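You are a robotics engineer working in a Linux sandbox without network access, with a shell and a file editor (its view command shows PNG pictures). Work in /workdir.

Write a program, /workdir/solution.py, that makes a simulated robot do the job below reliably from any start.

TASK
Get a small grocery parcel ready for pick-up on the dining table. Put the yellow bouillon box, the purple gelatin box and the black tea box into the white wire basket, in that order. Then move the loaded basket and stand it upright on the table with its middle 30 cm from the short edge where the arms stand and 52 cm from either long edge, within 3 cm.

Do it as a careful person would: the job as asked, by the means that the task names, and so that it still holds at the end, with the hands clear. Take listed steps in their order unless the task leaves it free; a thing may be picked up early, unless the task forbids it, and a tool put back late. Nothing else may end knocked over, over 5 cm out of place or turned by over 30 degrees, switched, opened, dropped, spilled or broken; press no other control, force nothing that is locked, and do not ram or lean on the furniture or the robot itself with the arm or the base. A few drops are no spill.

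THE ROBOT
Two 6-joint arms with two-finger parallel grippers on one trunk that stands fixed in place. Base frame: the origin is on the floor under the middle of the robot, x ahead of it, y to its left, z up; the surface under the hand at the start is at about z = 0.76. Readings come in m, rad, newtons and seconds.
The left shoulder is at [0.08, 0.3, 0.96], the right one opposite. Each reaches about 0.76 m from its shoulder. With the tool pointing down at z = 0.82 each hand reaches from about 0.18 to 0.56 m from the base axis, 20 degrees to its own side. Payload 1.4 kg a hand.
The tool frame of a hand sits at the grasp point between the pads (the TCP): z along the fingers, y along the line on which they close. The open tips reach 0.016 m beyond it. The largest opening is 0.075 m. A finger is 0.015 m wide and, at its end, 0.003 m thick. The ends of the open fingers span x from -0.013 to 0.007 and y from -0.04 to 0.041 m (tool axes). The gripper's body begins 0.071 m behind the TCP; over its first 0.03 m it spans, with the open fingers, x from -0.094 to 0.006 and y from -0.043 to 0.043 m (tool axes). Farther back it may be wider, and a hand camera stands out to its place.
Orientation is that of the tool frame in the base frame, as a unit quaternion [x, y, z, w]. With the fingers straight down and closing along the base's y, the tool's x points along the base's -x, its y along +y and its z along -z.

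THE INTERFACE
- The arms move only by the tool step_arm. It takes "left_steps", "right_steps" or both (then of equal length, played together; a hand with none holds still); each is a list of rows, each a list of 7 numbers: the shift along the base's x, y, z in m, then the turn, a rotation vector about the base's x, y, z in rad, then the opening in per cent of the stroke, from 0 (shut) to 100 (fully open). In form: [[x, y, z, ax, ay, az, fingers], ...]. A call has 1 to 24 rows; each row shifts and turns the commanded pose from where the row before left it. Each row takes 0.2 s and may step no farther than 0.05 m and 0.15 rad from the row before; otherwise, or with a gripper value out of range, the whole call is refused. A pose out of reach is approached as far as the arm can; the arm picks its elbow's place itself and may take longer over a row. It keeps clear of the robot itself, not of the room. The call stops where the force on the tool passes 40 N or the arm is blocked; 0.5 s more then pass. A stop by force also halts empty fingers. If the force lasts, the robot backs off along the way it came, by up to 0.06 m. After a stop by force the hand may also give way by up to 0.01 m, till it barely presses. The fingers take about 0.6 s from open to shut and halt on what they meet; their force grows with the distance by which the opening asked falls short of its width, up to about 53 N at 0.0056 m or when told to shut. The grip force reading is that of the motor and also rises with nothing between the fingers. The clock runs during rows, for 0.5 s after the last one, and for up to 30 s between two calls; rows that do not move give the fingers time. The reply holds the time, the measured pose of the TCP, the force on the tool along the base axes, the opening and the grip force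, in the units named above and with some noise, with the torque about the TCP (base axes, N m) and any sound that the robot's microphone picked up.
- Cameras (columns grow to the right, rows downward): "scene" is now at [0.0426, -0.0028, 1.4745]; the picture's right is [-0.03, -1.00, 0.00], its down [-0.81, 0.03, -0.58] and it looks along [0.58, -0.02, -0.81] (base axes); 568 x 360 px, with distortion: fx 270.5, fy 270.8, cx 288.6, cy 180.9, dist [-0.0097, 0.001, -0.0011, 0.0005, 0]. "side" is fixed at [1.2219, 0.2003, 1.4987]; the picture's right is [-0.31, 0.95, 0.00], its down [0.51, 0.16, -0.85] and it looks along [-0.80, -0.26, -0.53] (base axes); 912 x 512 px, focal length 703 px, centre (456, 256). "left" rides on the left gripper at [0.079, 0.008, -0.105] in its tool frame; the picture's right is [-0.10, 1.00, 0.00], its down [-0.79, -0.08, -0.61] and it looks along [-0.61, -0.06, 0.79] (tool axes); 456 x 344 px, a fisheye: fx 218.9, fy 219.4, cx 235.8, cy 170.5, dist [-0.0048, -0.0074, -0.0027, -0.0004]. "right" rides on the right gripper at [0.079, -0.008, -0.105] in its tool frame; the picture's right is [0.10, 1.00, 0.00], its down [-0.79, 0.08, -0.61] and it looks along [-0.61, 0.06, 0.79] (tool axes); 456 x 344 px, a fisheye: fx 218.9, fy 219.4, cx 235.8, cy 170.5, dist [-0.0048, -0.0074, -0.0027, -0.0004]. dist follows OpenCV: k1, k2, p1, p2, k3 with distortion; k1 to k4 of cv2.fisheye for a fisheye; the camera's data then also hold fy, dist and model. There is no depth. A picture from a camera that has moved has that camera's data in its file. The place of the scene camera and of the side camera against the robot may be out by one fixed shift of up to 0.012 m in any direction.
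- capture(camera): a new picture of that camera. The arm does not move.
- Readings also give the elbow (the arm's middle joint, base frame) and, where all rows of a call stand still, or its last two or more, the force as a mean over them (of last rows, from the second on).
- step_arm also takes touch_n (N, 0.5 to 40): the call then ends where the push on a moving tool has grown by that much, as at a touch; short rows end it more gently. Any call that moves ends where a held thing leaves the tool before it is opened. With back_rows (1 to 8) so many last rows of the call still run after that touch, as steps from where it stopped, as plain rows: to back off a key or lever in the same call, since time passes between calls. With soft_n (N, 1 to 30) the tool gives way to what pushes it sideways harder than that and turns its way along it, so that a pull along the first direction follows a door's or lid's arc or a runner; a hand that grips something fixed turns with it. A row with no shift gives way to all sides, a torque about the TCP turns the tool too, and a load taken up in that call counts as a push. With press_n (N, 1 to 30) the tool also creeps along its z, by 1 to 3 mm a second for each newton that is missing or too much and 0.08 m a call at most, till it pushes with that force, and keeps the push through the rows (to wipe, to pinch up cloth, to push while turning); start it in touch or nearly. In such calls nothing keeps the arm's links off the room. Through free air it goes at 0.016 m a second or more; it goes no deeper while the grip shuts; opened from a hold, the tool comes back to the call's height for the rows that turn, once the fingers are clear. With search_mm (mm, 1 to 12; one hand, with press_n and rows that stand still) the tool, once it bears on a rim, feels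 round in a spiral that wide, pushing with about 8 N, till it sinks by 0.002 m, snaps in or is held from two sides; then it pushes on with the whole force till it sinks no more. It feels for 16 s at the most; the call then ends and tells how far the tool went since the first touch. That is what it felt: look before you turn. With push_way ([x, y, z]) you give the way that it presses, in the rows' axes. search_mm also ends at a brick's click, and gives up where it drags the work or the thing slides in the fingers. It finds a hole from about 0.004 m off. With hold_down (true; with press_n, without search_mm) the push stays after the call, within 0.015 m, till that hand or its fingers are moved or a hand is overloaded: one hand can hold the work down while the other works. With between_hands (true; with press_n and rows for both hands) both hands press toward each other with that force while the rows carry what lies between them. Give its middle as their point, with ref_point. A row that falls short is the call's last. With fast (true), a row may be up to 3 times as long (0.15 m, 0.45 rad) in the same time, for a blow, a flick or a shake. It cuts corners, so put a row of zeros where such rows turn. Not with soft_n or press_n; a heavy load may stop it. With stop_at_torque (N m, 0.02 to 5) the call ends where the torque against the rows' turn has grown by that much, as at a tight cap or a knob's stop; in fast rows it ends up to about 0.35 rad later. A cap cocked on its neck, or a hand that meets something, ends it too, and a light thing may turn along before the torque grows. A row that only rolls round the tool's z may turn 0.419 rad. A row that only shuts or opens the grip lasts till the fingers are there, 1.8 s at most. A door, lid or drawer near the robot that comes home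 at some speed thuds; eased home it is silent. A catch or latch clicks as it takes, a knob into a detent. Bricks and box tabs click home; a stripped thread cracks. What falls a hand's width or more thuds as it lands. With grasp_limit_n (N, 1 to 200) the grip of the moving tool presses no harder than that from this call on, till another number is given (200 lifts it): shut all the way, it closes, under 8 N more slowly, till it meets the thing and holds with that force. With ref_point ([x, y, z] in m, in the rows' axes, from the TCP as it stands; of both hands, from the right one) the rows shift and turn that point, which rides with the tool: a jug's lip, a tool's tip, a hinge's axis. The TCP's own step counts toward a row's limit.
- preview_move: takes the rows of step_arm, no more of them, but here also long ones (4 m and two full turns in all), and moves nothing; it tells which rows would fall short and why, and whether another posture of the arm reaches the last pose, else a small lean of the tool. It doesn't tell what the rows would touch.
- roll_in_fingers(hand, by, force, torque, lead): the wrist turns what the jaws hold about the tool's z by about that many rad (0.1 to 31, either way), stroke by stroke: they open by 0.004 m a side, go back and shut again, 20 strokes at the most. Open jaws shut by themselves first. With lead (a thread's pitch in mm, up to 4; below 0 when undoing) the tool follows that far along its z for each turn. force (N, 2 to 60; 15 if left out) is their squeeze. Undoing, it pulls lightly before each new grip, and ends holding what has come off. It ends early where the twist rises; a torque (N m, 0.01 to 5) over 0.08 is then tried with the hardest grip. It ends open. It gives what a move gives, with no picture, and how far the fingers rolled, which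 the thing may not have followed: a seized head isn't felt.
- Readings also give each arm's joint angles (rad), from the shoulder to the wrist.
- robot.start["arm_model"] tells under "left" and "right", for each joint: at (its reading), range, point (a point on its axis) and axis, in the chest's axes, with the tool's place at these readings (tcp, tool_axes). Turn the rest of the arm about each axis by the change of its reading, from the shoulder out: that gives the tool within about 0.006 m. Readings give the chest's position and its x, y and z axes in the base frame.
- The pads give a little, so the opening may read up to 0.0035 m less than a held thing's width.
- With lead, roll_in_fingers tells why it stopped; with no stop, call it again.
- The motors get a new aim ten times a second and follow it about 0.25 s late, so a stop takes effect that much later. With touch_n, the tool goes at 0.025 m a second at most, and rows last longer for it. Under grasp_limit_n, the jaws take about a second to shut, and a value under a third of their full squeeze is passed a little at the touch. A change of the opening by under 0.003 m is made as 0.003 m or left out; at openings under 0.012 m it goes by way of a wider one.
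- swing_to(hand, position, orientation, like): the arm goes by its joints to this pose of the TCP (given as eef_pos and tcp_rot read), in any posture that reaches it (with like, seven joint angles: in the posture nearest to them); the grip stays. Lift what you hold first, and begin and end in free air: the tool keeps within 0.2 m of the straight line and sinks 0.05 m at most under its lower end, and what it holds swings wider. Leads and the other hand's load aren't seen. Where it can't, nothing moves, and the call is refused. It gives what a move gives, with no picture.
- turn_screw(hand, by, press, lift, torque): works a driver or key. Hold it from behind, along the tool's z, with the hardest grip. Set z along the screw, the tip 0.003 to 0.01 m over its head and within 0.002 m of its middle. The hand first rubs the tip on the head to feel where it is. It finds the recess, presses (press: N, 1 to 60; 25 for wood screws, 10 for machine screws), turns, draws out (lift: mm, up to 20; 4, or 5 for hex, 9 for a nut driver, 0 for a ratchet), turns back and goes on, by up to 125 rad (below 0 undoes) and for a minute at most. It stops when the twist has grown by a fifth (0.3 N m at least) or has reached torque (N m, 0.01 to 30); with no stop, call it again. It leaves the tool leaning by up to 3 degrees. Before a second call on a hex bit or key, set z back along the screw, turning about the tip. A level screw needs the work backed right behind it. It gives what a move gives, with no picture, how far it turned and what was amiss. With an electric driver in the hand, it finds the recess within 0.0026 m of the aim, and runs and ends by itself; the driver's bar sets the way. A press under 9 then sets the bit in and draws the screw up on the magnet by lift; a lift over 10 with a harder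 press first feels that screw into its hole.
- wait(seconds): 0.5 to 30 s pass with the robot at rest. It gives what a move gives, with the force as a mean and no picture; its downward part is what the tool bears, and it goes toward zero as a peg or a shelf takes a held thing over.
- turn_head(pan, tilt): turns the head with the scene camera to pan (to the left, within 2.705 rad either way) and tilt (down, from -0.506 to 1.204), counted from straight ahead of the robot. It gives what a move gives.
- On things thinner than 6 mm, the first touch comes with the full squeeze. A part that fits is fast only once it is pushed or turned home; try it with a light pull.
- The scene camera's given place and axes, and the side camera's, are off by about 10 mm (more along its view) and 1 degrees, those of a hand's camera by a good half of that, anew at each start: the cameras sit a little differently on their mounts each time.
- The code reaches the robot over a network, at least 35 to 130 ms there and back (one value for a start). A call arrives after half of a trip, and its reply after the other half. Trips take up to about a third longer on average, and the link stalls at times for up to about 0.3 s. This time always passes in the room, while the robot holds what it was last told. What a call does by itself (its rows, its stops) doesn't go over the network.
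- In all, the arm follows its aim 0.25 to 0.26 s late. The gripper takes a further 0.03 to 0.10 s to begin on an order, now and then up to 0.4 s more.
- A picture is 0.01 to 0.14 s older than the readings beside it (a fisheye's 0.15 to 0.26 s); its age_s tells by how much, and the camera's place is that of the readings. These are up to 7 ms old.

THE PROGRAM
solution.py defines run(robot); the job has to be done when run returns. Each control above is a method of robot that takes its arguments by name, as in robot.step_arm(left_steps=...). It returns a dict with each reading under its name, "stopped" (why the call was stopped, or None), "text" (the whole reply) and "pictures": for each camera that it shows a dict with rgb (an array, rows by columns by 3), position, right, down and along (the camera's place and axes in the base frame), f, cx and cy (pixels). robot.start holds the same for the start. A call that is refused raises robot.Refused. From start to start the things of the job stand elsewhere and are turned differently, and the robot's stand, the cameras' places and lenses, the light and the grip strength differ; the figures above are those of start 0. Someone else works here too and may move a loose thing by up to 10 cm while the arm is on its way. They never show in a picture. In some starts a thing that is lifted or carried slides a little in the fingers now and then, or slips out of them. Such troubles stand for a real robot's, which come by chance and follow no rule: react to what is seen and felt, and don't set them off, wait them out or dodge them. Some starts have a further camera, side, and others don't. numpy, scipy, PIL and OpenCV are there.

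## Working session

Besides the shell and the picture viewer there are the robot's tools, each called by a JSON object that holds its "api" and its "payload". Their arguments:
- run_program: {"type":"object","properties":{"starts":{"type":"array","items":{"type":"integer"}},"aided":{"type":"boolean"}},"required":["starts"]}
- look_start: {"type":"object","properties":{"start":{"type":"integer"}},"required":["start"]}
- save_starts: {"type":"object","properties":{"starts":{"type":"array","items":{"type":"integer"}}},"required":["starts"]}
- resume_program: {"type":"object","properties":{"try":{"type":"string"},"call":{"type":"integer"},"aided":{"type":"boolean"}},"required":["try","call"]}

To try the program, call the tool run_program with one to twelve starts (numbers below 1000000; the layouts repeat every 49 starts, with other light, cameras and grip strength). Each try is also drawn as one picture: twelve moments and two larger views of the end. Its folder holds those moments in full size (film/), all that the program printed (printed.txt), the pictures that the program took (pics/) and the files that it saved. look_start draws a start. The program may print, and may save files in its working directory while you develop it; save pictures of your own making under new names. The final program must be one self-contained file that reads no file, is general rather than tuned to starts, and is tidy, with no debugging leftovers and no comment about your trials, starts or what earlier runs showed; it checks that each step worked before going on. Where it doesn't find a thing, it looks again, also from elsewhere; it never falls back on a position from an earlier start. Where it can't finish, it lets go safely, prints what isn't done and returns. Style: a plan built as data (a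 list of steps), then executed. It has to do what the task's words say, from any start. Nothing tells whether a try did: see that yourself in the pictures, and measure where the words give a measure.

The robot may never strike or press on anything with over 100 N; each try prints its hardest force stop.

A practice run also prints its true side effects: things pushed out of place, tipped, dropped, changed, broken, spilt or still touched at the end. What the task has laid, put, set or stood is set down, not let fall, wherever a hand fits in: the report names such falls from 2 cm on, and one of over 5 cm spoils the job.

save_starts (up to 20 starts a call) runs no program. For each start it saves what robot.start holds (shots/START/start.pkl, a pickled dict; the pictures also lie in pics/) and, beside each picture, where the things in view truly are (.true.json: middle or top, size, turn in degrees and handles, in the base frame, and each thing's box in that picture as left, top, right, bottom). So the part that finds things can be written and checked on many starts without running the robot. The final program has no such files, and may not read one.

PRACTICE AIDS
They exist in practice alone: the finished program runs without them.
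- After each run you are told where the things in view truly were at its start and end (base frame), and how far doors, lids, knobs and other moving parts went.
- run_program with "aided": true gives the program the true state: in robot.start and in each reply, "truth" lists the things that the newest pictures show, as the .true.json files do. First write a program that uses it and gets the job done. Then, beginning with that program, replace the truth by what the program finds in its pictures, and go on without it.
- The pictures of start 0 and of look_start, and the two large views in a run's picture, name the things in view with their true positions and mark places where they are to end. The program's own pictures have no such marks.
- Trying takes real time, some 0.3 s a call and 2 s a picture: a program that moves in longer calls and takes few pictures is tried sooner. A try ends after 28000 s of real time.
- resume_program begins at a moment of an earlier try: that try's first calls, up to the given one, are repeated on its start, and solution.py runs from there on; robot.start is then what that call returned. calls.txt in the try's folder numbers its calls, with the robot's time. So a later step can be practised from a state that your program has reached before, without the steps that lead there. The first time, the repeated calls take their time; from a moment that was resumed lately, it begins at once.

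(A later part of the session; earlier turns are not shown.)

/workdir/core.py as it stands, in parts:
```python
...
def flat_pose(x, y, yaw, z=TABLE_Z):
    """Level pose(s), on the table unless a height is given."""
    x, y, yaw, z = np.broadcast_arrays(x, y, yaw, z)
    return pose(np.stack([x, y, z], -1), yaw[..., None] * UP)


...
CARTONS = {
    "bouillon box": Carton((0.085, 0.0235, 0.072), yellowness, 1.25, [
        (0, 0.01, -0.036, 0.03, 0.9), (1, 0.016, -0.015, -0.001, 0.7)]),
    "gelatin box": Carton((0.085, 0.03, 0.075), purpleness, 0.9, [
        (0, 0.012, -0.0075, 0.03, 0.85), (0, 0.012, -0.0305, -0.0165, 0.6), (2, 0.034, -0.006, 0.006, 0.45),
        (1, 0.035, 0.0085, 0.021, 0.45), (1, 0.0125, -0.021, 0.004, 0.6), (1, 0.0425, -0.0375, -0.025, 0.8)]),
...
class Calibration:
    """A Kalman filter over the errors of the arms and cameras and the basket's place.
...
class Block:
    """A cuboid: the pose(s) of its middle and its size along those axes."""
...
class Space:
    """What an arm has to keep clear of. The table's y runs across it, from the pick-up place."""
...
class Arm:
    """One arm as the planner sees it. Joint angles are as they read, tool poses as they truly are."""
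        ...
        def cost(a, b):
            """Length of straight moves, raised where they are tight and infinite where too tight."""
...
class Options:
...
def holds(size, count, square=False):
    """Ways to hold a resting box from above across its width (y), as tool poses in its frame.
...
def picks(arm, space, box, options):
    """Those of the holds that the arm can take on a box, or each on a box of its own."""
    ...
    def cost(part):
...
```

{"api": "run_program", "payload": {"starts": [0,31,80,10,49,129], "aided": true}}

```text
start 0: the program ran to its end; ended at 157 s after 111 calls; force stops 0; side effects: none; picture: runs/016_start0/film.png
truly, at the start (base frame, m): bouillon box middle [0.525, 0.343, 0.796], turned -93.0 degrees; chest basket top [0.501, 0.083, 0.766], turned 0.0 degrees; box of gelatin middle [0.461, -0.387, 0.797], turned 25.0 degrees; box of black tea middle [0.694, -0.309, 0.797], turned 40.0 degrees; freezer basket middle [0.501, 0.083, 0.845], turned 0.0 degrees; dining table top [1.36, -0.07, 0.76], turned -90.0 degrees
truly, at the end (base frame, m): bouillon box middle [0.525, 0.343, 0.796], turned -93.0 degrees; chest basket top [0.501, 0.083, 0.766], turned 0.0 degrees; box of gelatin middle [0.461, -0.387, 0.797], turned 25.0 degrees; box of black tea middle [0.708, -0.32, 0.797], turned 39.0 degrees; freezer basket middle [0.501, 0.083, 0.845], turned 0.0 degrees; dining table top [1.36, -0.07, 0.76], turned -90.0 degrees
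-- 60 0 0 r 0.634 true(0.694,-0.309,0.797,40) t0
   over tool [0. 0. 0.] box [0. 0. 0.] 40.0 t 0 [-5.4, -0.6, 0.9]
   0.01 tool [-2.  0. -6.] box [0. 0. 0.] 40.0 t 0 [3.2, -0.2, 2.3]
   0.025 tool [-16.   0.  -6.] box [0. 0. 0.] 40.0 t 0 [3.9, -0.7, 0.8]
   0.04 tool [-31.   0.  -6.] box [-1.  0.  0.] 40.0 t 0 [4.4, 0.0, 0.2]
   up tool [-10.   0.  31.] box [-1.  0.  0.] 40.0 t 0 [-4.8, -0.7, -1.0]
-- 52 0 0 r 0.633 true(0.693,-0.309,0.797,40) t0
   over tool [0. 0. 0.] box [0. 0. 0.] 40.0 t 0 [-1.1, 0.6, 1.5]
   0.01 tool [-0. -1. -7.] box [0. 0. 0.] 40.0 t 0 [5.7, -0.1, 1.0]
   0.025 tool [-14.  -1.  -7.] box [0. 0. 0.] 40.0 t 0 [6.4, -0.5, 0.5]
   0.04 tool [-30.  -0.  -7.] box [0. 0. 0.] 40.0 t 0 [5.3, -0.4, 0.7]
   up tool [-10.  -1.  35.] box [0. 0. 0.] 40.0 t 0 [-7.0, 0.6, -0.2]
-- 55 -0.5 0 r 0.633 true(0.693,-0.309,0.797,40) t0
   over tool [0. 0. 0.] box [0. 0. 0.] 40.0 t 0 [-2.4, -0.4, 2.0]
   0.01 tool [-1.  0. -7.] box [0. 0. 0.] 40.0 t 0 [2.6, -1.4, 0.7]
   0.025 tool [-15.  -1.  -5.] box [0. 0. 0.] 40.0 t 0 [5.7, -0.2, 0.1]
   0.04 tool [-29.  -0.  -6.] box [0. 0. 0.] 40.0 t 0 [4.9, 0.1, 0.6]
   up tool [-10.  -1.  38.] box [0. 0. 0.] 40.0 t 0 [-7.5, -0.2, 0.2]
-- 55 -1.0 0 r 0.633 true(0.693,-0.309,0.797,40) t0
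   over tool [0. 0. 0.] box [0. 0. 0.] 40.0 t 0 [1.2, -0.2, 2.7]
   0.01 tool [-2.  1. -7.] box [1. 0. 0.] 40.0 t 0 [5.4, 0.8, 1.4]
   0.025 tool [-16.   0.  -8.] box [-9. -1.  0.] 40.0 t 0 [4.7, -0.9, -0.6]
   0.04 tool [-31.   1.  -7.] box [-13.  -1.   0.] 40.0 t 0 [6.1, 0.0, 0.3]
   0.02 tool [-15.  -1.  -7.] box [-9. -1.  0.] 40.0 t 0 [-7.8, 0.1, 3.7]
   -0.005 tool [10.  1. -7.] box [-3. -1.  0.] 40.0 t 0 [-6.6, -0.3, 2.7]
   up tool [-11.   1.  27.] box [-4. -1.  0.] 40.0 t 0 [5.7, 0.6, -1.2]
-- 52 -1.57 0.075 r 0.629 true(0.689,-0.31,0.797,40) t0
TROUBLE stopped in row 6 (right hand): the arm was blocked (hand on something outside); the commanded pose is now the measured one
-- 45 -1.57 0.04 r 0.629 true(0.689,-0.31,0.797,40) t0
fouls -0.0145261971950531
-- 50 -1.57 0 r 0.629 true(0.689,-0.31,0.797,40) t0
   over tool [0. 0. 0.] box [ 21. -10.   0.] 39.0 t 0 [-2.2, -0.1, 0.1]
   0.01 tool [-3.  1. -6.] box [ 22. -10.   0.] 39.0 t 0 [2.4, 0.2, 0.8]
   0.025 tool [-15.   1.  -6.] box [ 20. -10.   0.] 39.0 t 0 [8.6, 0.0, -1.2]
   0.04 tool [-35.   0. -12.] box [ 19. -10.   0.] 39.0 t 0 [3.3, -0.6, -0.9]
   up tool [-10.  -0.  30.] box [ 19. -10.   0.] 39.0 t 0 [-2.8, -0.2, -1.5]

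start 31: the program ran to its end; ended at 150 s after 111 calls; force stops 0; side effects: none; picture: runs/016_start31/film.png
truly, at the start (base frame, m): bouillon box middle [0.578, 0.349, 0.796], turned 156.0 degrees; chest basket top [0.54, 0.106, 0.766], turned 0.0 degrees; box of gelatin middle [0.435, -0.15, 0.797], turned 97.0 degrees; box of black tea middle [0.679, -0.276, 0.797], turned 122.0 degrees; freezer basket middle [0.54, 0.106, 0.845], turned 0.0 degrees
truly, at the end (base frame, m): bouillon box middle [0.578, 0.349, 0.796], turned 156.0 degrees; chest basket top [0.54, 0.106, 0.766], turned 0.0 degrees; box of gelatin middle [0.435, -0.15, 0.797], turned 97.0 degrees; box of black tea middle [0.664, -0.279, 0.797], turned 135.0 degrees; freezer basket middle [0.54, 0.106, 0.845], turned 0.0 degrees; dining table top [1.36, -0.07, 0.76], turned -90.0 degrees
 0.619 true(0.679,-0.276,0.797,122) t0
   over tool [0. 0. 0.] box [0. 0. 0.] 122.0 t 0 [0.9, -0.8, 1.0]
   0.01 tool [-1. -1. -3.] box [0. 0. 0.] 122.0 t 0 [1.2, 0.9, 3.4]
   0.025 tool [-16.  -1.  -3.] box [0. 0. 0.] 122.0 t 0 [4.1, -0.2, 0.9]
   0.04 tool [-29.  -1.  -4.] box [0. 0. 0.] 122.0 t 0 [4.9, 0.4, 1.1]
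   up tool [-10.  -1.  30.] box [0. 0. 0.] 122.0 t 0 [-0.9, -0.5, -2.5]
-- 52 0 0 r 0.619 true(0.679,-0.276,0.797,122) t0
   over tool [0. 0. 0.] box [0. 0. 0.] 122.0 t 0 [-1.2, -0.4, 1.8]
   0.01 tool [ 0.  1. -7.] box [0. 0. 0.] 122.0 t 0 [5.5, 0.4, 1.1]
   0.025 tool [-16.  -0.  -7.] box [0. 0. 0.] 122.0 t 0 [7.0, 1.1, 1.1]
   0.04 tool [-30.   1.  -8.] box [0. 0. 0.] 122.0 t 0 [4.4, 0.4, 0.7]
   up tool [-12.  -1.  35.] box [0. 0. 0.] 122.0 t 0 [-6.1, -0.6, -0.8]
-- 55 -0.5 0 r 0.619 true(0.679,-0.276,0.797,122) t0
   over tool [0. 0. 0.] box [0. 0. 0.] 122.0 t 0 [-0.2, -0.4, 2.7]
   0.01 tool [ 1. -0. -6.] box [1. 0. 0.] 122.0 t 0 [4.4, 0.1, 2.1]
   0.025 tool [-13.  -1.  -6.] box [1. 0. 0.] 122.0 t 0 [4.4, -0.4, 0.5]
   0.04 tool [-30.  -2.  -6.] box [1. 0. 0.] 122.0 t 0 [4.6, 0.0, 1.0]
   up tool [-7. -3. 41.] box [1. 0. 0.] 122.0 t 0 [-3.6, -0.1, -0.6]
-- 55 -1.0 0 r 0.62 true(0.68,-0.276,0.797,122) t0
   over tool [0. 0. 0.] box [0. 0. 0.] 122.0 t 0 [2.0, 0.0, 1.5]
   0.01 tool [-1.  1. -5.] box [0. 0. 0.] 122.0 t 0 [2.0, -0.2, 1.8]
   0.025 tool [-15.  -1.  -4.] box [-13.  -2.   0.] 129.0 t 0 [5.6, 1.6, -0.3]
   0.04 tool [-31.  -1.  -5.] box [-23.  -3.   0.] 132.0 t 0 [5.6, -0.2, 0.8]
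   0.02 tool [-15.  -2.  -5.] box [-12.  -2.   0.] 133.0 t 0 [-6.1, -0.9, 2.1]
   -0.005 tool [ 9.  2. -5.] box [-4. -2.  0.] 134.0 t 0 [-5.2, 0.0, 1.4]
   up tool [-11.   1.  29.] box [-5. -2.  0.] 134.0 t 0 [4.4, 0.7, -1.0]
-- 52 -1.57 0.075 r 0.615 true(0.675,-0.278,0.797,134) t0
fouls -0.009070226430892944
-- 45 -1.57 0.04 r 0.615 true(0.675,-0.278,0.797,134) t0
fouls -0.022333988428115844
-- 50 -1.57 0 r 0.615 true(0.675,-0.278,0.797,134) t0
   over tool [0. 0. 0.] box [0. 0. 0.] 134.0 t 0 [-2.0, -1.0, -0.1]
   0.01 tool [ 0.  1. -4.] box [0. 0. 0.] 134.0 t 0 [1.3, -0.5, 3.6]
   0.025 tool [-12.  -0.  -3.] box [-9. -1.  0.] 134.0 t 0 [4.9, 0.7, -0.1]
   0.04 tool [-28.  -1.  -4.] box [-20.  -2.   0.] 134.0 t 0 [4.6, 0.1, -2.4]
   0.02 tool [-11.  -1.  -4.] box [-17.  -1.   0.] 134.0 t 0 [-5.5, -1.7, 1.7]
   -0.005 tool [14.  2. -3.] box [-9. -1.  0.] 135.0 t 0 [-4.6, 0.0, 3.0]
   up tool [-7.  2. 32.] box [-11.  -1.   0.] 135.0 t 0 [5.3, 0.2, -2.5]

start 80: the program ran to its end; ended at 146 s after 107 calls; force stops 0; side effects: none; picture: runs/016_start80/film.png
truly, at the start (base frame, m): bouillon box middle [0.578, 0.349, 0.796], turned 156.0 degrees; chest basket top [0.54, 0.106, 0.766], turned 0.0 degrees; box of gelatin middle [0.435, -0.15, 0.797], turned 97.0 degrees; box of black tea middle [0.679, -0.276, 0.797], turned 122.0 degrees; freezer basket middle [0.54, 0.106, 0.845], turned 0.0 degrees
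truly, at the end (base frame, m): bouillon box middle [0.578, 0.349, 0.796], turned 156.0 degrees; chest basket top [0.54, 0.106, 0.766], turned 0.0 degrees; box of gelatin middle [0.435, -0.15, 0.797], turned 97.0 degrees; box of black tea middle [0.668, -0.278, 0.797], turned 139.0 degrees; freezer basket middle [0.54, 0.106, 0.845], turned 0.0 degrees; dining table top [1.36, -0.07, 0.76], turned -90.0 degrees
ue(0.679,-0.276,0.797,122) t0
   over tool [0. 0. 0.] box [0. 0. 0.] 122.0 t 0 [2.5, -0.9, -0.3]
   0.01 tool [-0. -0. -4.] box [0. 0. 0.] 122.0 t 0 [5.7, 0.4, 1.6]
   0.025 tool [-16.  -0.  -3.] box [0. 0. 0.] 122.0 t 0 [4.4, 0.4, 0.8]
   0.04 tool [-31.  -1.  -3.] box [0. 0. 0.] 122.0 t 0 [5.2, 0.3, -0.2]
   up tool [-12.   0.  32.] box [0. 0. 0.] 122.0 t 0 [-0.6, -0.7, -3.4]
-- 52 0 0 r 0.619 true(0.679,-0.276,0.797,122) t0
   over tool [0. 0. 0.] box [0. 0. 0.] 122.0 t 0 [0.2, -0.8, 0.9]
   0.01 tool [ 3.  0. -5.] box [1. 0. 0.] 122.0 t 0 [5.2, 0.3, 1.9]
   0.025 tool [-13.  -0.  -5.] box [1. 0. 0.] 122.0 t 0 [0.5, -0.2, 2.7]
   0.04 tool [-28.  -2.  -4.] box [1. 0. 0.] 122.0 t 0 [4.3, -0.4, 0.5]
   up tool [-9. -1. 37.] box [1. 0. 0.] 122.0 t 0 [-4.6, -0.6, 0.5]
-- 55 -0.5 0 r 0.62 true(0.68,-0.276,0.797,122) t0
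   over tool [0. 0. 0.] box [0. 0. 0.] 122.0 t 0 [0.2, -0.4, 1.4]
   0.01 tool [ 3. -0. -5.] box [0. 0. 0.] 122.0 t 0 [4.2, -0.5, 1.6]
   0.025 tool [-15.  -1.  -5.] box [0. 0. 0.] 122.0 t 0 [5.1, 0.3, -0.4]
   0.04 tool [-30.  -2.  -5.] box [0. 0. 0.] 122.0 t 0 [3.7, -0.7, 0.6]
   up tool [-9. -2. 37.] box [0. 0. 0.] 122.0 t 0 [-3.0, -0.5, -0.8]
-- 55 -1.0 0 r 0.62 true(0.68,-0.276,0.797,122) t0
   over tool [0. 0. 0.] box [0. 0. 0.] 122.0 t 0 [-0.6, 0.7, 2.3]
   0.01 tool [-1. -0. -5.] box [0. 0. 0.] 122.0 t 0 [0.3, 0.1, 3.5]
   0.025 tool [-15.  -1.  -5.] box [-13.  -2.   0.] 125.0 t 0 [5.3, 0.3, -0.2]
   0.04 tool [-30.  -2.  -4.] box [-26.  -3.   0.] 125.0 t 0 [5.3, -0.3, -0.1]
   0.02 tool [-14.  -2.  -4.] box [-13.  -2.   0.] 131.0 t 0 [-6.5, -0.9, 2.1]
   -0.005 tool [10. -1. -4.] box [ 5. -1.  0.] 139.0 t 0 [-4.5, -0.3, 0.9]
   up tool [-11.  -2.  29.] box [ 4. -1.  0.] 139.0 t 0 [5.3, 2.2, -1.8]
-- 52 -1.57 0.075 r 0.624 true(0.684,-0.277,0.797,139) t0
fouls -0.012609222412109374
-- 45 -1.57 0.04 r 0.624 true(0.684,-0.277,0.797,139) t0
fouls -0.024794348955154418
-- 50 -1.57 0 r 0.624 true(0.684,-0.277,0.797,139) t0
   over tool [0. 0. 0.] box [0. 0. 0.] 139.0 t 0 [0.1, 0.2, 1.3]
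   0.01 tool [-2. -0. -6.] box [0. 0. 0.] 139.0 t 0 [-1.8, -1.1, 1.4]
   0.025 tool [-14.  -1.  -5.] box [-12.  -1.   0.] 139.0 t 0 [5.5, -0.3, -0.6]
   0.04 tool [-30.  -3.  -6.] box [-25.  -2.   0.] 140.0 t 0 [5.0, -0.1, -0.1]
   0.02 tool [-14.  -3.  -6.] box [-21.  -1.   0.] 139.0 t 0 [-5.1, -1.1, 2.1]
   -0.005 tool [11.  0. -5.] box [-15.  -1.   0.] 139.0 t 0 [-5.8, -0.2, 0.6]
   up tool [-10.  -0.  31.] box [-16.  -1.   0.] 139.0 t 0 [4.2, 0.3, -1.1]

start 10: the program ran to its end; ended at 141 s after 102 calls; force stops 0; side effects: none; picture: runs/016_start10/film.png
truly, at the start (base frame, m): bouillon box middle [0.532, 0.319, 0.796], turned -107.0 degrees; chest basket top [0.472, 0.038, 0.766], turned 0.0 degrees; box of gelatin middle [0.413, -0.373, 0.797], turned -56.0 degrees; box of black tea middle [0.676, -0.283, 0.797], turned 178.0 degrees; freezer basket middle [0.472, 0.038, 0.845], turned 0.0 degrees; dining table top [1.36, -0.02, 0.76], turned -90.0 degrees
truly, at the end (base frame, m): bouillon box middle [0.532, 0.319, 0.796], turned -107.0 degrees; chest basket top [0.472, 0.038, 0.766], turned 0.0 degrees; box of gelatin middle [0.413, -0.373, 0.797], turned -56.0 degrees; box of black tea middle [0.654, -0.287, 0.797], turned 178.0 degrees; freezer basket middle [0.472, 0.038, 0.845], turned 0.0 degrees; dining table top [1.36, -0.02, 0.76], turned -90.0 degrees
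-- 60 0 0 r 0.616 true(0.676,-0.283,0.797,178) t0
   over tool [0. 0. 0.] box [0. 0. 0.] 178.0 t 0 [-0.7, -0.2, 1.7]
   0.01 tool [-3. -0. -8.] box [0. 0. 0.] 178.0 t 0 [1.0, 0.6, 2.4]
   0.025 tool [-16.  -0.  -8.] box [0. 0. 0.] 178.0 t 0 [4.4, 0.1, 0.6]
   0.04 tool [-31.  -1.  -8.] box [0. 0. 0.] 178.0 t 0 [4.4, 0.7, -0.1]
   up tool [-10.   0.  29.] box [0. 0. 0.] 178.0 t 0 [-0.7, -0.8, -2.3]
-- 52 0 0 r 0.616 true(0.676,-0.283,0.797,178) t0
   over tool [0. 0. 0.] box [0. 0. 0.] 178.0 t 0 [-0.3, -0.2, 2.0]
   0.01 tool [ 3.  0. -8.] box [0. 0. 0.] 178.0 t 0 [5.9, 0.2, 1.6]
   0.025 tool [-13.  -2.  -6.] box [0. 0. 0.] 178.0 t 0 [4.5, -0.3, 0.3]
   0.04 tool [-28.  -2.  -7.] box [0. 0. 0.] 178.0 t 0 [4.2, -0.3, 0.4]
   up tool [-8. -0. 40.] box [0. 0. 0.] 178.0 t 0 [-7.0, -0.4, 0.2]
-- 55 -0.5 0 r 0.616 true(0.676,-0.283,0.797,178) t0
   over tool [0. 0. 0.] box [0. 0. 0.] 178.0 t 0 [0.1, -0.2, 2.0]
   0.01 tool [-2.  0. -7.] box [0. 0. 0.] 178.0 t 0 [1.7, -0.3, 2.0]
   0.025 tool [-16.   0.  -8.] box [0. 0. 0.] 178.0 t 0 [5.0, -0.4, 0.4]
   0.04 tool [-31.  -1.  -8.] box [0. 0. 0.] 178.0 t 0 [4.8, -0.1, -0.4]
   up tool [-10.  -1.  34.] box [0. 0. 0.] 178.0 t 0 [-1.6, 0.5, -1.7]
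-- 55 -1.0 0 r 0.616 true(0.676,-0.283,0.797,178) t0
   over tool [0. 0. 0.] box [0. 0. 0.] 178.0 t 0 [-0.4, -0.3, 2.5]
   0.01 tool [-3.  1. -9.] box [0. 0. 0.] 178.0 t 0 [0.6, -0.6, 3.2]
   0.025 tool [-14.  -0.  -7.] box [-9. -1.  0.] 178.0 t 0 [5.4, 0.3, -0.1]
   0.04 tool [-30.  -1.  -8.] box [-22.  -2.   0.] 178.0 t 0 [5.7, 0.1, -0.7]
   0.02 tool [-14.  -2.  -8.] box [-18.  -2.   0.] 178.0 t 0 [-5.0, -0.2, 1.7]
   -0.005 tool [11.  1. -7.] box [-11.  -2.   0.] 178.0 t 0 [-6.8, -0.1, 1.3]
   up tool [-9.  1. 31.] box [-12.  -2.   0.] 178.0 t 0 [5.0, 0.8, -2.2]
-- 52 -1.57 0.075 r 0.604 true(0.664,-0.285,0.797,178) t0
fouls -0.016515826314687728
-- 45 -1.57 0.04 r 0.604 true(0.664,-0.285,0.797,178) t0
fouls -0.03128256040811539
-- 50 -1.57 0 r 0.604 true(0.664,-0.285,0.797,178) t0
   over tool [0. 0. 0.] box [0. 0. 0.] 178.0 t 0 [-2.5, -0.4, -0.1]
   0.01 tool [-3.  1. -8.] box [0. 0. 0.] 178.0 t 0 [0.6, -0.6, 2.2]
   0.025 tool [-16.  -0.  -8.] box [-8. -1.  0.] 178.0 t 0 [0.5, -0.6, 0.7]
   0.04 tool [-30.  -1.  -8.] box [-10.  -2.   0.] 178.0 t 0 [4.8, 0.1, -0.4]
   up tool [-9. -1. 31.] box [-10.  -2.   0.] 178.0 t 0 [0.1, 0.1, -2.1]

start 49: the program ran to its end; ended at 180 s after 125 calls; force stops 0; side effects: none; picture: runs/016_start49/film.png
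truly, at the start (base frame, m): bouillon box middle [0.525, 0.343, 0.796], turned -93.0 degrees; chest basket top [0.501, 0.083, 0.766], turned 0.0 degrees; box of gelatin middle [0.461, -0.387, 0.797], turned 25.0 degrees; box of black tea middle [0.694, -0.309, 0.797], turned 40.0 degrees; freezer basket middle [0.501, 0.083, 0.845], turned 0.0 degrees; dining table top [1.36, -0.07, 0.76], turned -90.0 degrees
truly, at the end (base frame, m): bouillon box middle [0.525, 0.343, 0.796], turned -93.0 degrees; chest basket top [0.501, 0.083, 0.766], turned 0.0 degrees; box of gelatin middle [0.461, -0.387, 0.797], turned 25.0 degrees; box of black tea middle [0.689, -0.313, 0.797], turned 38.0 degrees; freezer basket middle [0.501, 0.083, 0.845], turned 0.0 degrees; dining table top [1.36, -0.07, 0.76], turned -90.0 degrees
0. 0. 0.] 40.0 t 0 [2.4, 0.6, 2.2]
   0.025 tool [-17.   0.  -8.] box [0. 0. 0.] 40.0 t 0 [4.7, 0.2, 0.3]
   0.04 tool [-31.   0.  -6.] box [0. 0. 0.] 40.0 t 0 [7.2, 0.7, -1.5]
   up tool [-10.   0.  29.] box [0. 0. 0.] 40.0 t 0 [-3.7, 0.2, -0.1]
-- 52 0 0 r 0.634 true(0.694,-0.309,0.797,40) t0
   over tool [0. 0. 0.] box [0. 0. 0.] 40.0 t 0 [0.8, 2.1, 0.4]
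   0.01 tool [-1.  0. -5.] box [0. 0. 0.] 40.0 t 0 [6.4, -0.3, 0.8]
   0.025 tool [-16.  -0.  -5.] box [0. 0. 0.] 40.0 t 0 [5.7, 0.5, -0.1]
   0.04 tool [-32.   1.  -5.] box [0. 0. 0.] 40.0 t 0 [7.6, -0.2, 0.4]
   up tool [-10.   0.  40.] box [0. 0. 0.] 40.0 t 0 [-7.1, -0.1, -0.6]
-- 55 -0.5 0 r 0.634 true(0.694,-0.309,0.797,40) t0
   over tool [0. 0. 0.] box [0. 0. 0.] 40.0 t 0 [1.1, -0.2, 1.6]
   0.01 tool [-1. -0. -6.] box [0. 0. 0.] 40.0 t 0 [5.4, -0.4, 0.8]
   0.025 tool [-17.  -0.  -7.] box [0. 0. 0.] 40.0 t 0 [6.0, 1.2, 0.2]
   0.04 tool [-31.   0.  -7.] box [0. 0. 0.] 40.0 t 0 [5.6, 0.6, 0.9]
   up tool [-10.  -0.  37.] box [0. 0. 0.] 40.0 t 0 [-5.4, 0.5, 0.1]
-- 55 -1.0 0 r 0.634 true(0.694,-0.309,0.797,40) t0
   over tool [0. 0. 0.] box [0. 0. 0.] 40.0 t 0 [1.3, -0.2, 0.8]
   0.01 tool [ 0.  1. -1.] box [0. 0. 0.] 40.0 t 0 [5.7, -0.2, -0.4]
   0.025 tool [-16.   0.  -3.] box [-4.  0.  0.] 40.0 t 0 [6.0, -0.2, 0.0]
   0.04 tool [-31.   0.  -3.] box [-7.  0.  0.] 39.0 t 0 [1.0, -1.6, -0.1]
   up tool [-9. -2. 36.] box [-7.  0.  0.] 39.0 t 0 [-3.5, -0.1, -0.3]
-- 52 -1.57 0.075 r 0.627 true(0.687,-0.309,0.797,39) t0
   over tool [0. 0. 0.] box [ 1. -2.  0.] 41.0 t 0 [-0.7, 0.3, 1.1]
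   0.01 tool [-4.  2. -8.] box [ 1. -2.  0.] 41.0 t 0 [0.8, -0.3, 3.1]
   0.025 tool [-16.   1.  -9.] box [-9. -2.  0.] 40.0 t 0 [5.1, -1.0, -1.3]
   0.04 tool [-31.   1.  -8.] box [-22.  -2.   0.] 39.0 t 0 [5.2, 0.3, -1.4]
   0.02 tool [-14.   1.  -9.] box [-9. -1.  0.] 38.0 t 0 [-4.0, 0.3, 2.4]
   -0.005 tool [11.  2. -8.] box [ 9. -3.  0.] 37.0 t 0 [-5.3, 0.0, 1.8]
   up tool [-9.  2. 31.] box [ 6. -3.  0.] 38.0 t 0 [4.1, 0.2, -1.5]
-- 45 -1.57 0.04 r 0.633 true(0.693,-0.312,0.797,38) t0
fouls -0.015160032987594604
-- 50 -1.57 0 r 0.633 true(0.693,-0.312,0.797,38) t0
   over tool [0. 0. 0.] box [0. 0. 0.] 38.0 t 0 [-0.8, 0.4, 2.7]
   0.01 tool [-3.  1. -8.] box [0. 0. 0.] 38.0 t 0 [2.6, 0.4, 2.2]
   0.025 tool [-15.   1.  -7.] box [-1.  0.  0.] 38.0 t 0 [6.3, 0.3, 0.1]
   0.04 tool [-31.   0.  -8.] box [-4. -1.  0.] 38.0 t 0 [6.1, 0.0, -0.3]
   up tool [-11.  -3.  27.] box [-4. -1.  0.] 38.0 t 0 [-3.2, -0.2, -0.6]

start 129: the program ran to its end; ended at 148 s after 113 calls; force stops 0; side effects: none; picture: runs/016_start129/film.png
truly, at the start (base frame, m): bouillon box middle [0.578, 0.349, 0.796], turned 156.0 degrees; chest basket top [0.54, 0.106, 0.766], turned 0.0 degrees; box of gelatin middle [0.435, -0.15, 0.797], turned 97.0 degrees; box of black tea middle [0.679, -0.276, 0.797], turned 122.0 degrees; freezer basket middle [0.54, 0.106, 0.845], turned 0.0 degrees; dining table top [1.36, -0.07, 0.76], turned -90.0 degrees
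truly, at the end (base frame, m): bouillon box middle [0.578, 0.349, 0.796], turned 156.0 degrees; chest basket top [0.54, 0.106, 0.766], turned 0.0 degrees; box of gelatin middle [0.435, -0.15, 0.797], turned 97.0 degrees; box of black tea middle [0.676, -0.277, 0.797], turned 140.0 degrees; freezer basket middle [0.54, 0.106, 0.845], turned 0.0 degrees; dining table top [1.36, -0.07, 0.76], turned -90.0 degrees
619 true(0.679,-0.276,0.797,122) t0
   over tool [0. 0. 0.] box [0. 0. 0.] 122.0 t 0 [-1.8, 1.0, 2.2]
   0.01 tool [-2. -0. -6.] box [0. 0. 0.] 122.0 t 0 [0.3, 0.2, 3.7]
   0.025 tool [-15.  -1.  -6.] box [0. 0. 0.] 122.0 t 0 [4.9, -0.5, -0.1]
   0.04 tool [-30.  -1.  -6.] box [-1.  0.  0.] 122.0 t 0 [3.9, 0.3, -0.6]
   up tool [-12.  -1.  27.] box [-1.  0.  0.] 122.0 t 0 [-2.4, -0.2, -3.3]
-- 52 0 0 r 0.618 true(0.678,-0.276,0.797,122) t0
   over tool [0. 0. 0.] box [0. 0. 0.] 122.0 t 0 [1.9, -0.9, -0.2]
   0.01 tool [ 2.  0. -3.] box [1. 0. 0.] 122.0 t 0 [5.5, 0.3, 1.9]
   0.025 tool [-14.  -1.  -2.] box [1. 0. 0.] 122.0 t 0 [4.6, 0.0, 1.5]
   0.04 tool [-30.  -1.  -3.] box [0. 0. 0.] 122.0 t 0 [4.6, 0.6, 0.1]
   up tool [-10.  -2.  40.] box [0. 0. 0.] 122.0 t 0 [-5.6, -0.1, 0.3]
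-- 55 -0.5 0 r 0.618 true(0.678,-0.276,0.797,122) t0
   over tool [0. 0. 0.] box [0. 0. 0.] 122.0 t 0 [0.1, 0.4, 1.5]
   0.01 tool [-0.  1. -6.] box [0. 0. 0.] 122.0 t 0 [1.7, 0.6, 3.0]
   0.025 tool [-13.   0.  -5.] box [0. 0. 0.] 122.0 t 0 [7.9, 0.1, -1.3]
   0.04 tool [-29.  -1.  -6.] box [0. 0. 0.] 122.0 t 0 [4.4, -0.1, 0.6]
   up tool [-8. -1. 36.] box [0. 0. 0.] 122.0 t 0 [-3.8, -0.8, -0.4]
-- 55 -1.0 0 r 0.618 true(0.678,-0.276,0.797,122) t0
   over tool [0. 0. 0.] box [0. 0. 0.] 122.0 t 0 [1.1, 0.1, 1.1]
   0.01 tool [-2. -0. -6.] box [0. 0. 0.] 122.0 t 0 [0.7, 0.1, 3.4]
   0.025 tool [-13.  -1.  -4.] box [-11.  -1.   0.] 126.0 t 0 [4.5, 0.9, -0.4]
   0.04 tool [-28.  -2.  -5.] box [-25.  -2.   0.] 130.0 t 0 [5.5, 0.2, 0.7]
   0.02 tool [-13.  -2.  -5.] box [-13.  -1.   0.] 134.0 t 0 [-5.6, -0.7, 3.2]
   -0.005 tool [12.  1. -6.] box [6. 0. 0.] 139.0 t 0 [-5.8, -0.1, 2.0]
   up tool [-11.  -0.  27.] box [5. 0. 0.] 139.0 t 0 [4.7, -0.1, -3.1]
-- 52 -1.57 0.075 r 0.623 true(0.683,-0.276,0.797,139) t0
fouls -0.012539246559143066
-- 45 -1.57 0.04 r 0.623 true(0.683,-0.276,0.797,139) t0
fouls -0.024746039390563964
-- 50 -1.57 0 r 0.623 true(0.683,-0.276,0.797,139) t0
   over tool [0. 0. 0.] box [0. 0. 0.] 139.0 t 0 [0.9, -1.0, -0.5]
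   0.01 tool [-1. -0. -4.] box [0. 0. 0.] 139.0 t 0 [2.2, -0.5, 2.0]
   0.025 tool [-15.  -2.  -3.] box [-8. -1.  0.] 140.0 t 0 [5.1, -1.0, -0.9]
   0.04 tool [-29.  -3.  -2.] box [-20.  -1.   0.] 140.0 t 0 [5.3, -0.5, -0.2]
   0.02 tool [-13.  -3.  -3.] box [-15.  -1.   0.] 140.0 t 0 [-1.5, 0.6, 1.2]
   -0.005 tool [11. -1. -4.] box [-6. -1.  0.] 140.0 t 0 [-5.9, -0.2, 2.2]
   up tool [-10.  -1.  33.] box [-7. -1.  0.] 140.0 t 0 [4.4, 0.9, -4.7]
```

```bash
cd /workdir && cat > t31.py <<'E'
from common import *
from core import *
c=Calibration(); a=Arm('right',c); sp=Space(flat_pose(.62,-.02,0),None,[])
for name in ('tea box','gelatin box'):
  print(name)
  for rel in (0,15,30,45,60,75,90,-75,-60,-45,-30,-15):
    o=[]
    for r in np.arange(.46,.82,.02):
        b=Block(flat_pose(.06+r,-.3,np.radians(rel),.7975),CARTONS[name].size)
        p=picks(a,sp,b,holds(b.size,4000)); o.append(f'{p.cost[0]:4.1f}' if len(p) else '   -')
    print(f'{rel:4d}',*o)
print('    ',*[f'{r:.2f}' for r in np.arange(.46,.82,.02)])
E
python3 t31.py; grep -h "MOVED" runs/010_start*/printed.txt | head; for s in 12 32; do grep -E "FAIL|SEARCH|TROUBLE|TRANSFER" runs/015_start$s/notes.txt | cut -c1-190 | head -14; done
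```

```text
tea box
   0  0.1  0.1  0.2  0.2  0.2  0.3  0.4  0.4  0.6  0.5  0.5  0.8  1.2  1.9  3.7    -    -    -
  15  0.2  0.0  0.1  0.2  0.3  0.3  0.3  0.4  0.4  0.7  0.5  0.7  1.4  2.4  4.6    -    -    -
  30  0.1  0.3  0.1  0.2  0.3  0.3  0.4  0.3  0.5  0.5  0.6  1.0  2.8  5.1    -    -    -    -
  45  0.1  0.2  0.2  0.3  0.4  0.4  0.4  0.5  0.7  0.8  2.3  5.5    -    -    -    -    -    -
  60  0.1  0.2  0.2  0.2  0.3  0.3  0.6  1.4    -    -    -    -    -    -    -    -    -    -
  75  0.1  0.1  0.1  0.2  1.5    -    -    -    -    -    -    -    -    -    -    -    -    -
  90  0.0  0.0  0.4    -    -    -    -    -    -    -    -    -    -    -    -    -    -    -
 -75  0.1  0.1  0.1  0.2  1.3    -    -    -    -    -    -    -    -    -    -    -    -    -
 -60  0.1  0.1  0.1  0.2  0.1  0.2  0.6  1.4    -    -    -    -    -    -    -    -    -    -
 -45  0.1  0.2  0.1  0.2  0.3  0.4  0.4  0.4  0.7  0.7  2.2  5.0    -    -    -    -    -    -
 -30  0.2  0.3  0.1  0.2  0.2  0.3  0.4  0.5  0.6  0.6  0.7  1.0  2.5  5.2    -    -    -    -
 -15  0.3  0.1  0.2  0.1  0.4  0.2  0.3  0.4  0.3  0.5  0.6  0.9  1.2  2.3  4.2    -    -    -
gelatin box
   0  0.2  0.2  0.3  0.3  0.3  0.5  0.3  0.4  0.6  0.5  0.5  0.9  1.0  2.3    -    -    -    -
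  15  0.2  0.2  0.3  0.2  0.3  0.3  0.3  0.4  0.6  0.7  0.7  0.9  1.4  2.6    -    -    -    -
  30  0.1  0.2  0.1  0.3  0.3  0.2  0.3  0.5  0.5  0.7  0.9  1.4  2.6  3.8    -    -    -    -
  45  0.2  0.2  0.1  0.3  0.3  0.3  0.5  0.6  0.6  0.7  1.7  2.4  3.2  4.7    -    -    -    -
  60  0.2  0.2  0.2  0.3  0.4  0.3  0.6  1.4  1.6  2.2  2.5  3.3  4.1  4.9    -    -    -    -
  75  0.1  0.1  0.1  0.3  0.9  1.3  1.5  1.7  2.6  3.0  2.9  5.2    -    -    -    -    -    -
  90  0.1  0.1  0.4  0.8  1.1  1.4  1.8  2.2  2.7  3.7  4.8    -    -    -    -    -    -    -
 -75  0.1  0.1  0.2  0.3  0.7  1.2  1.5  1.9  2.3  2.9  4.1  3.7    -    -    -    -    -    -
 -60  0.1  0.1  0.2  0.3  0.2  0.3  0.7  0.9  1.9  2.0  2.9  3.8  3.9  5.3    -    -    -    -
 -45  0.1  0.2  0.2  0.2  0.5  0.3  0.3  0.5  0.7  0.8  2.0  2.9  2.8  6.6    -    -    -    -
 -30  0.1  0.3  0.2  0.2  0.3  0.2  0.4  0.5  0.4  0.6  0.8  1.1  2.3  3.4    -    -    -    -
 -15  0.2  0.1  0.2  0.3  0.2  0.4  0.3  0.3  0.4  0.6  0.7  0.8  1.4  2.6    -    -    -    -
     0.46 0.48 0.50 0.52 0.54 0.56 0.58 0.60 0.62 0.64 0.66 0.68 0.70 0.72 0.74 0.76 0.78 0.80
105 MOVED ack tea (0.696,-0.347,153) (0.711,-0.341,133) z0.797 t0
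135 MOVED ack tea (0.785,-0.406,145) (0.788,-0.391,121) z0.797 t0
152 MOVED ack tea (0.814,-0.435,167) (0.803,-0.405,126) z0.797 t0
168 MOVED ack tea (0.831,-0.440,164) (0.828,-0.426,136) z0.797 t0
127 MOVED ack tea (0.678,-0.378,105) (0.639,-0.315,106) z0.797 t0
141 MOVED ack tea (0.674,-0.298,155) (0.686,-0.287,135) z0.797 t0
155 MOVED ack tea (0.707,-0.265,178) (0.709,-0.252,162) z0.797 t0
131 MOVED ack tea (0.755,-0.151,-148) (0.754,-0.176,-117) z0.797 t0
128 MOVED ack tea (0.756,-0.031,163) (0.754,-0.008,136) z0.797 t0
153 MOVED ack tea (0.754,-0.008,136) (0.734,0.001,135) z0.797 t0
42   SEARCH scene bou (0.760,0.311,0.796,155) [0.085 0.024 0.072] true(0.757,0.31,0.796,-24) t0
44   SEARCH scene gel (0.334,-0.240,0.797,43) [0.085 0.03  0.075] true(0.329,-0.241,0.797,-136) t0
47   SEARCH scene tea (0.541,-0.268,0.797,0) [0.12  0.065 0.075] true(0.535,-0.271,0.797,1) t0
52 TRANSFER bou left c7.2 tilt 57 askew [ 0.  0. -0.] (0.658,0.141,0.802,-160)
92 TRANSFER gel right c3.2 tilt 24 askew [ 0. -0.  0.] (0.523,0.022,0.803,155)
133 TRANSFER tea right c1.2 tilt 54 askew [ 0. -0.  0.] (0.551,0.112,0.803,72)
143   sight right tea  q0.04 l0.13 s0.32 v0.97 exp (0.536,-0.271,0.797,1) got (0.536,-0.236,0.794,7)  true(0.51,-0.206,0.797,0) t0 FAIL
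143 TROUBLE things are not seen where they were
146   sight scene tea  q0.02 l0.12 s0.18 v1.00 exp (0.536,-0.271,0.797,1) got (0.537,-0.292,0.798,-0)  true(0.51,-0.206,0.797,0) t0 FAIL
146   SEARCH scene tea (0.536,-0.271,0.797,1) [0.12  0.065 0.075] true(0.51,-0.206,0.797,0) t0
148   sight right tea  q-0.01 l-0.03 s0.50 v0.80 exp (0.536,-0.271,0.797,1) got (0.538,-0.271,0.789,-1)  true(0.51,-0.206,0.797,0) t0 FAIL
148   SEARCH right tea (0.508,-0.206,0.797,-0) [0.12  0.065 0.075] true(0.51,-0.206,0.797,0) t0
152 TRANSFER tea right c1.3 tilt 43 askew [0. 0. 0.] (0.554,0.117,0.803,65)
42   SEARCH scene bou (0.407,0.293,0.796,49) [0.085 0.024 0.072] true(0.404,0.292,0.796,50) t0
44   SEARCH scene gel (0.467,-0.134,0.797,86) [0.085 0.03  0.075] true(0.466,-0.132,0.797,-95) t0
47   SEARCH scene tea (0.522,-0.391,0.797,127) [0.12  0.065 0.075] true(0.523,-0.392,0.797,125) t0
52 TRANSFER bou right c15.3 tilt 61 askew [0. 0. 0.] (0.634,0.112,0.802,54)
60   sight right bou  q-0.00 l-0.56 s0.00 v0.54 exp (0.402,0.292,0.796,50) got (5.939,6.500,4.102,136)  true(0.404,0.292,0.796,50) t0 FAIL
64 TROUBLE things are not seen where they were
72 TRANSFER bou left c14.2 tilt 60 askew [-12.  -0.  20.] (0.602,-0.104,0.802,-69)
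78   sight left bou  q0.04 l0.46 s0.85 v0.06 exp (0.398,0.290,0.796,50) got (0.402,0.292,0.795,50)  true(0.404,0.292,0.796,50) t0 FAIL
157 TRANSFER gel left c7.8 tilt 61 askew [-11.  -0.  -6.] (0.622,0.172,0.803,-133)
165   sight left gel  q-0.00 l-0.35 s0.00 v0.60 exp (0.462,-0.133,0.797,86) got (0.262,-8.618,3.648,1)  true(0.466,-0.132,0.797,-95) t0 FAIL
191   sight left gel  q-0.04 l-0.05 s0.88 v0.66 exp (0.622,0.172,0.803,-133) got (0.624,0.170,0.801,-135)  true(0.622,0.17,0.803,47) t0 FAIL
198 TRANSFER tea right c0.1 detour tilt 18 askew [-0. -0.  0.] (0.465,-0.144,0.797,132)
206   sight right tea  q0.00 l0.01 s0.12 v1.00 exp (0.529,-0.395,0.797,125) got (0.522,-0.391,0.805,122)  true(0.45,-0.437,0.797,125) t0 FAIL
206 TROUBLE things are not seen where they were
```

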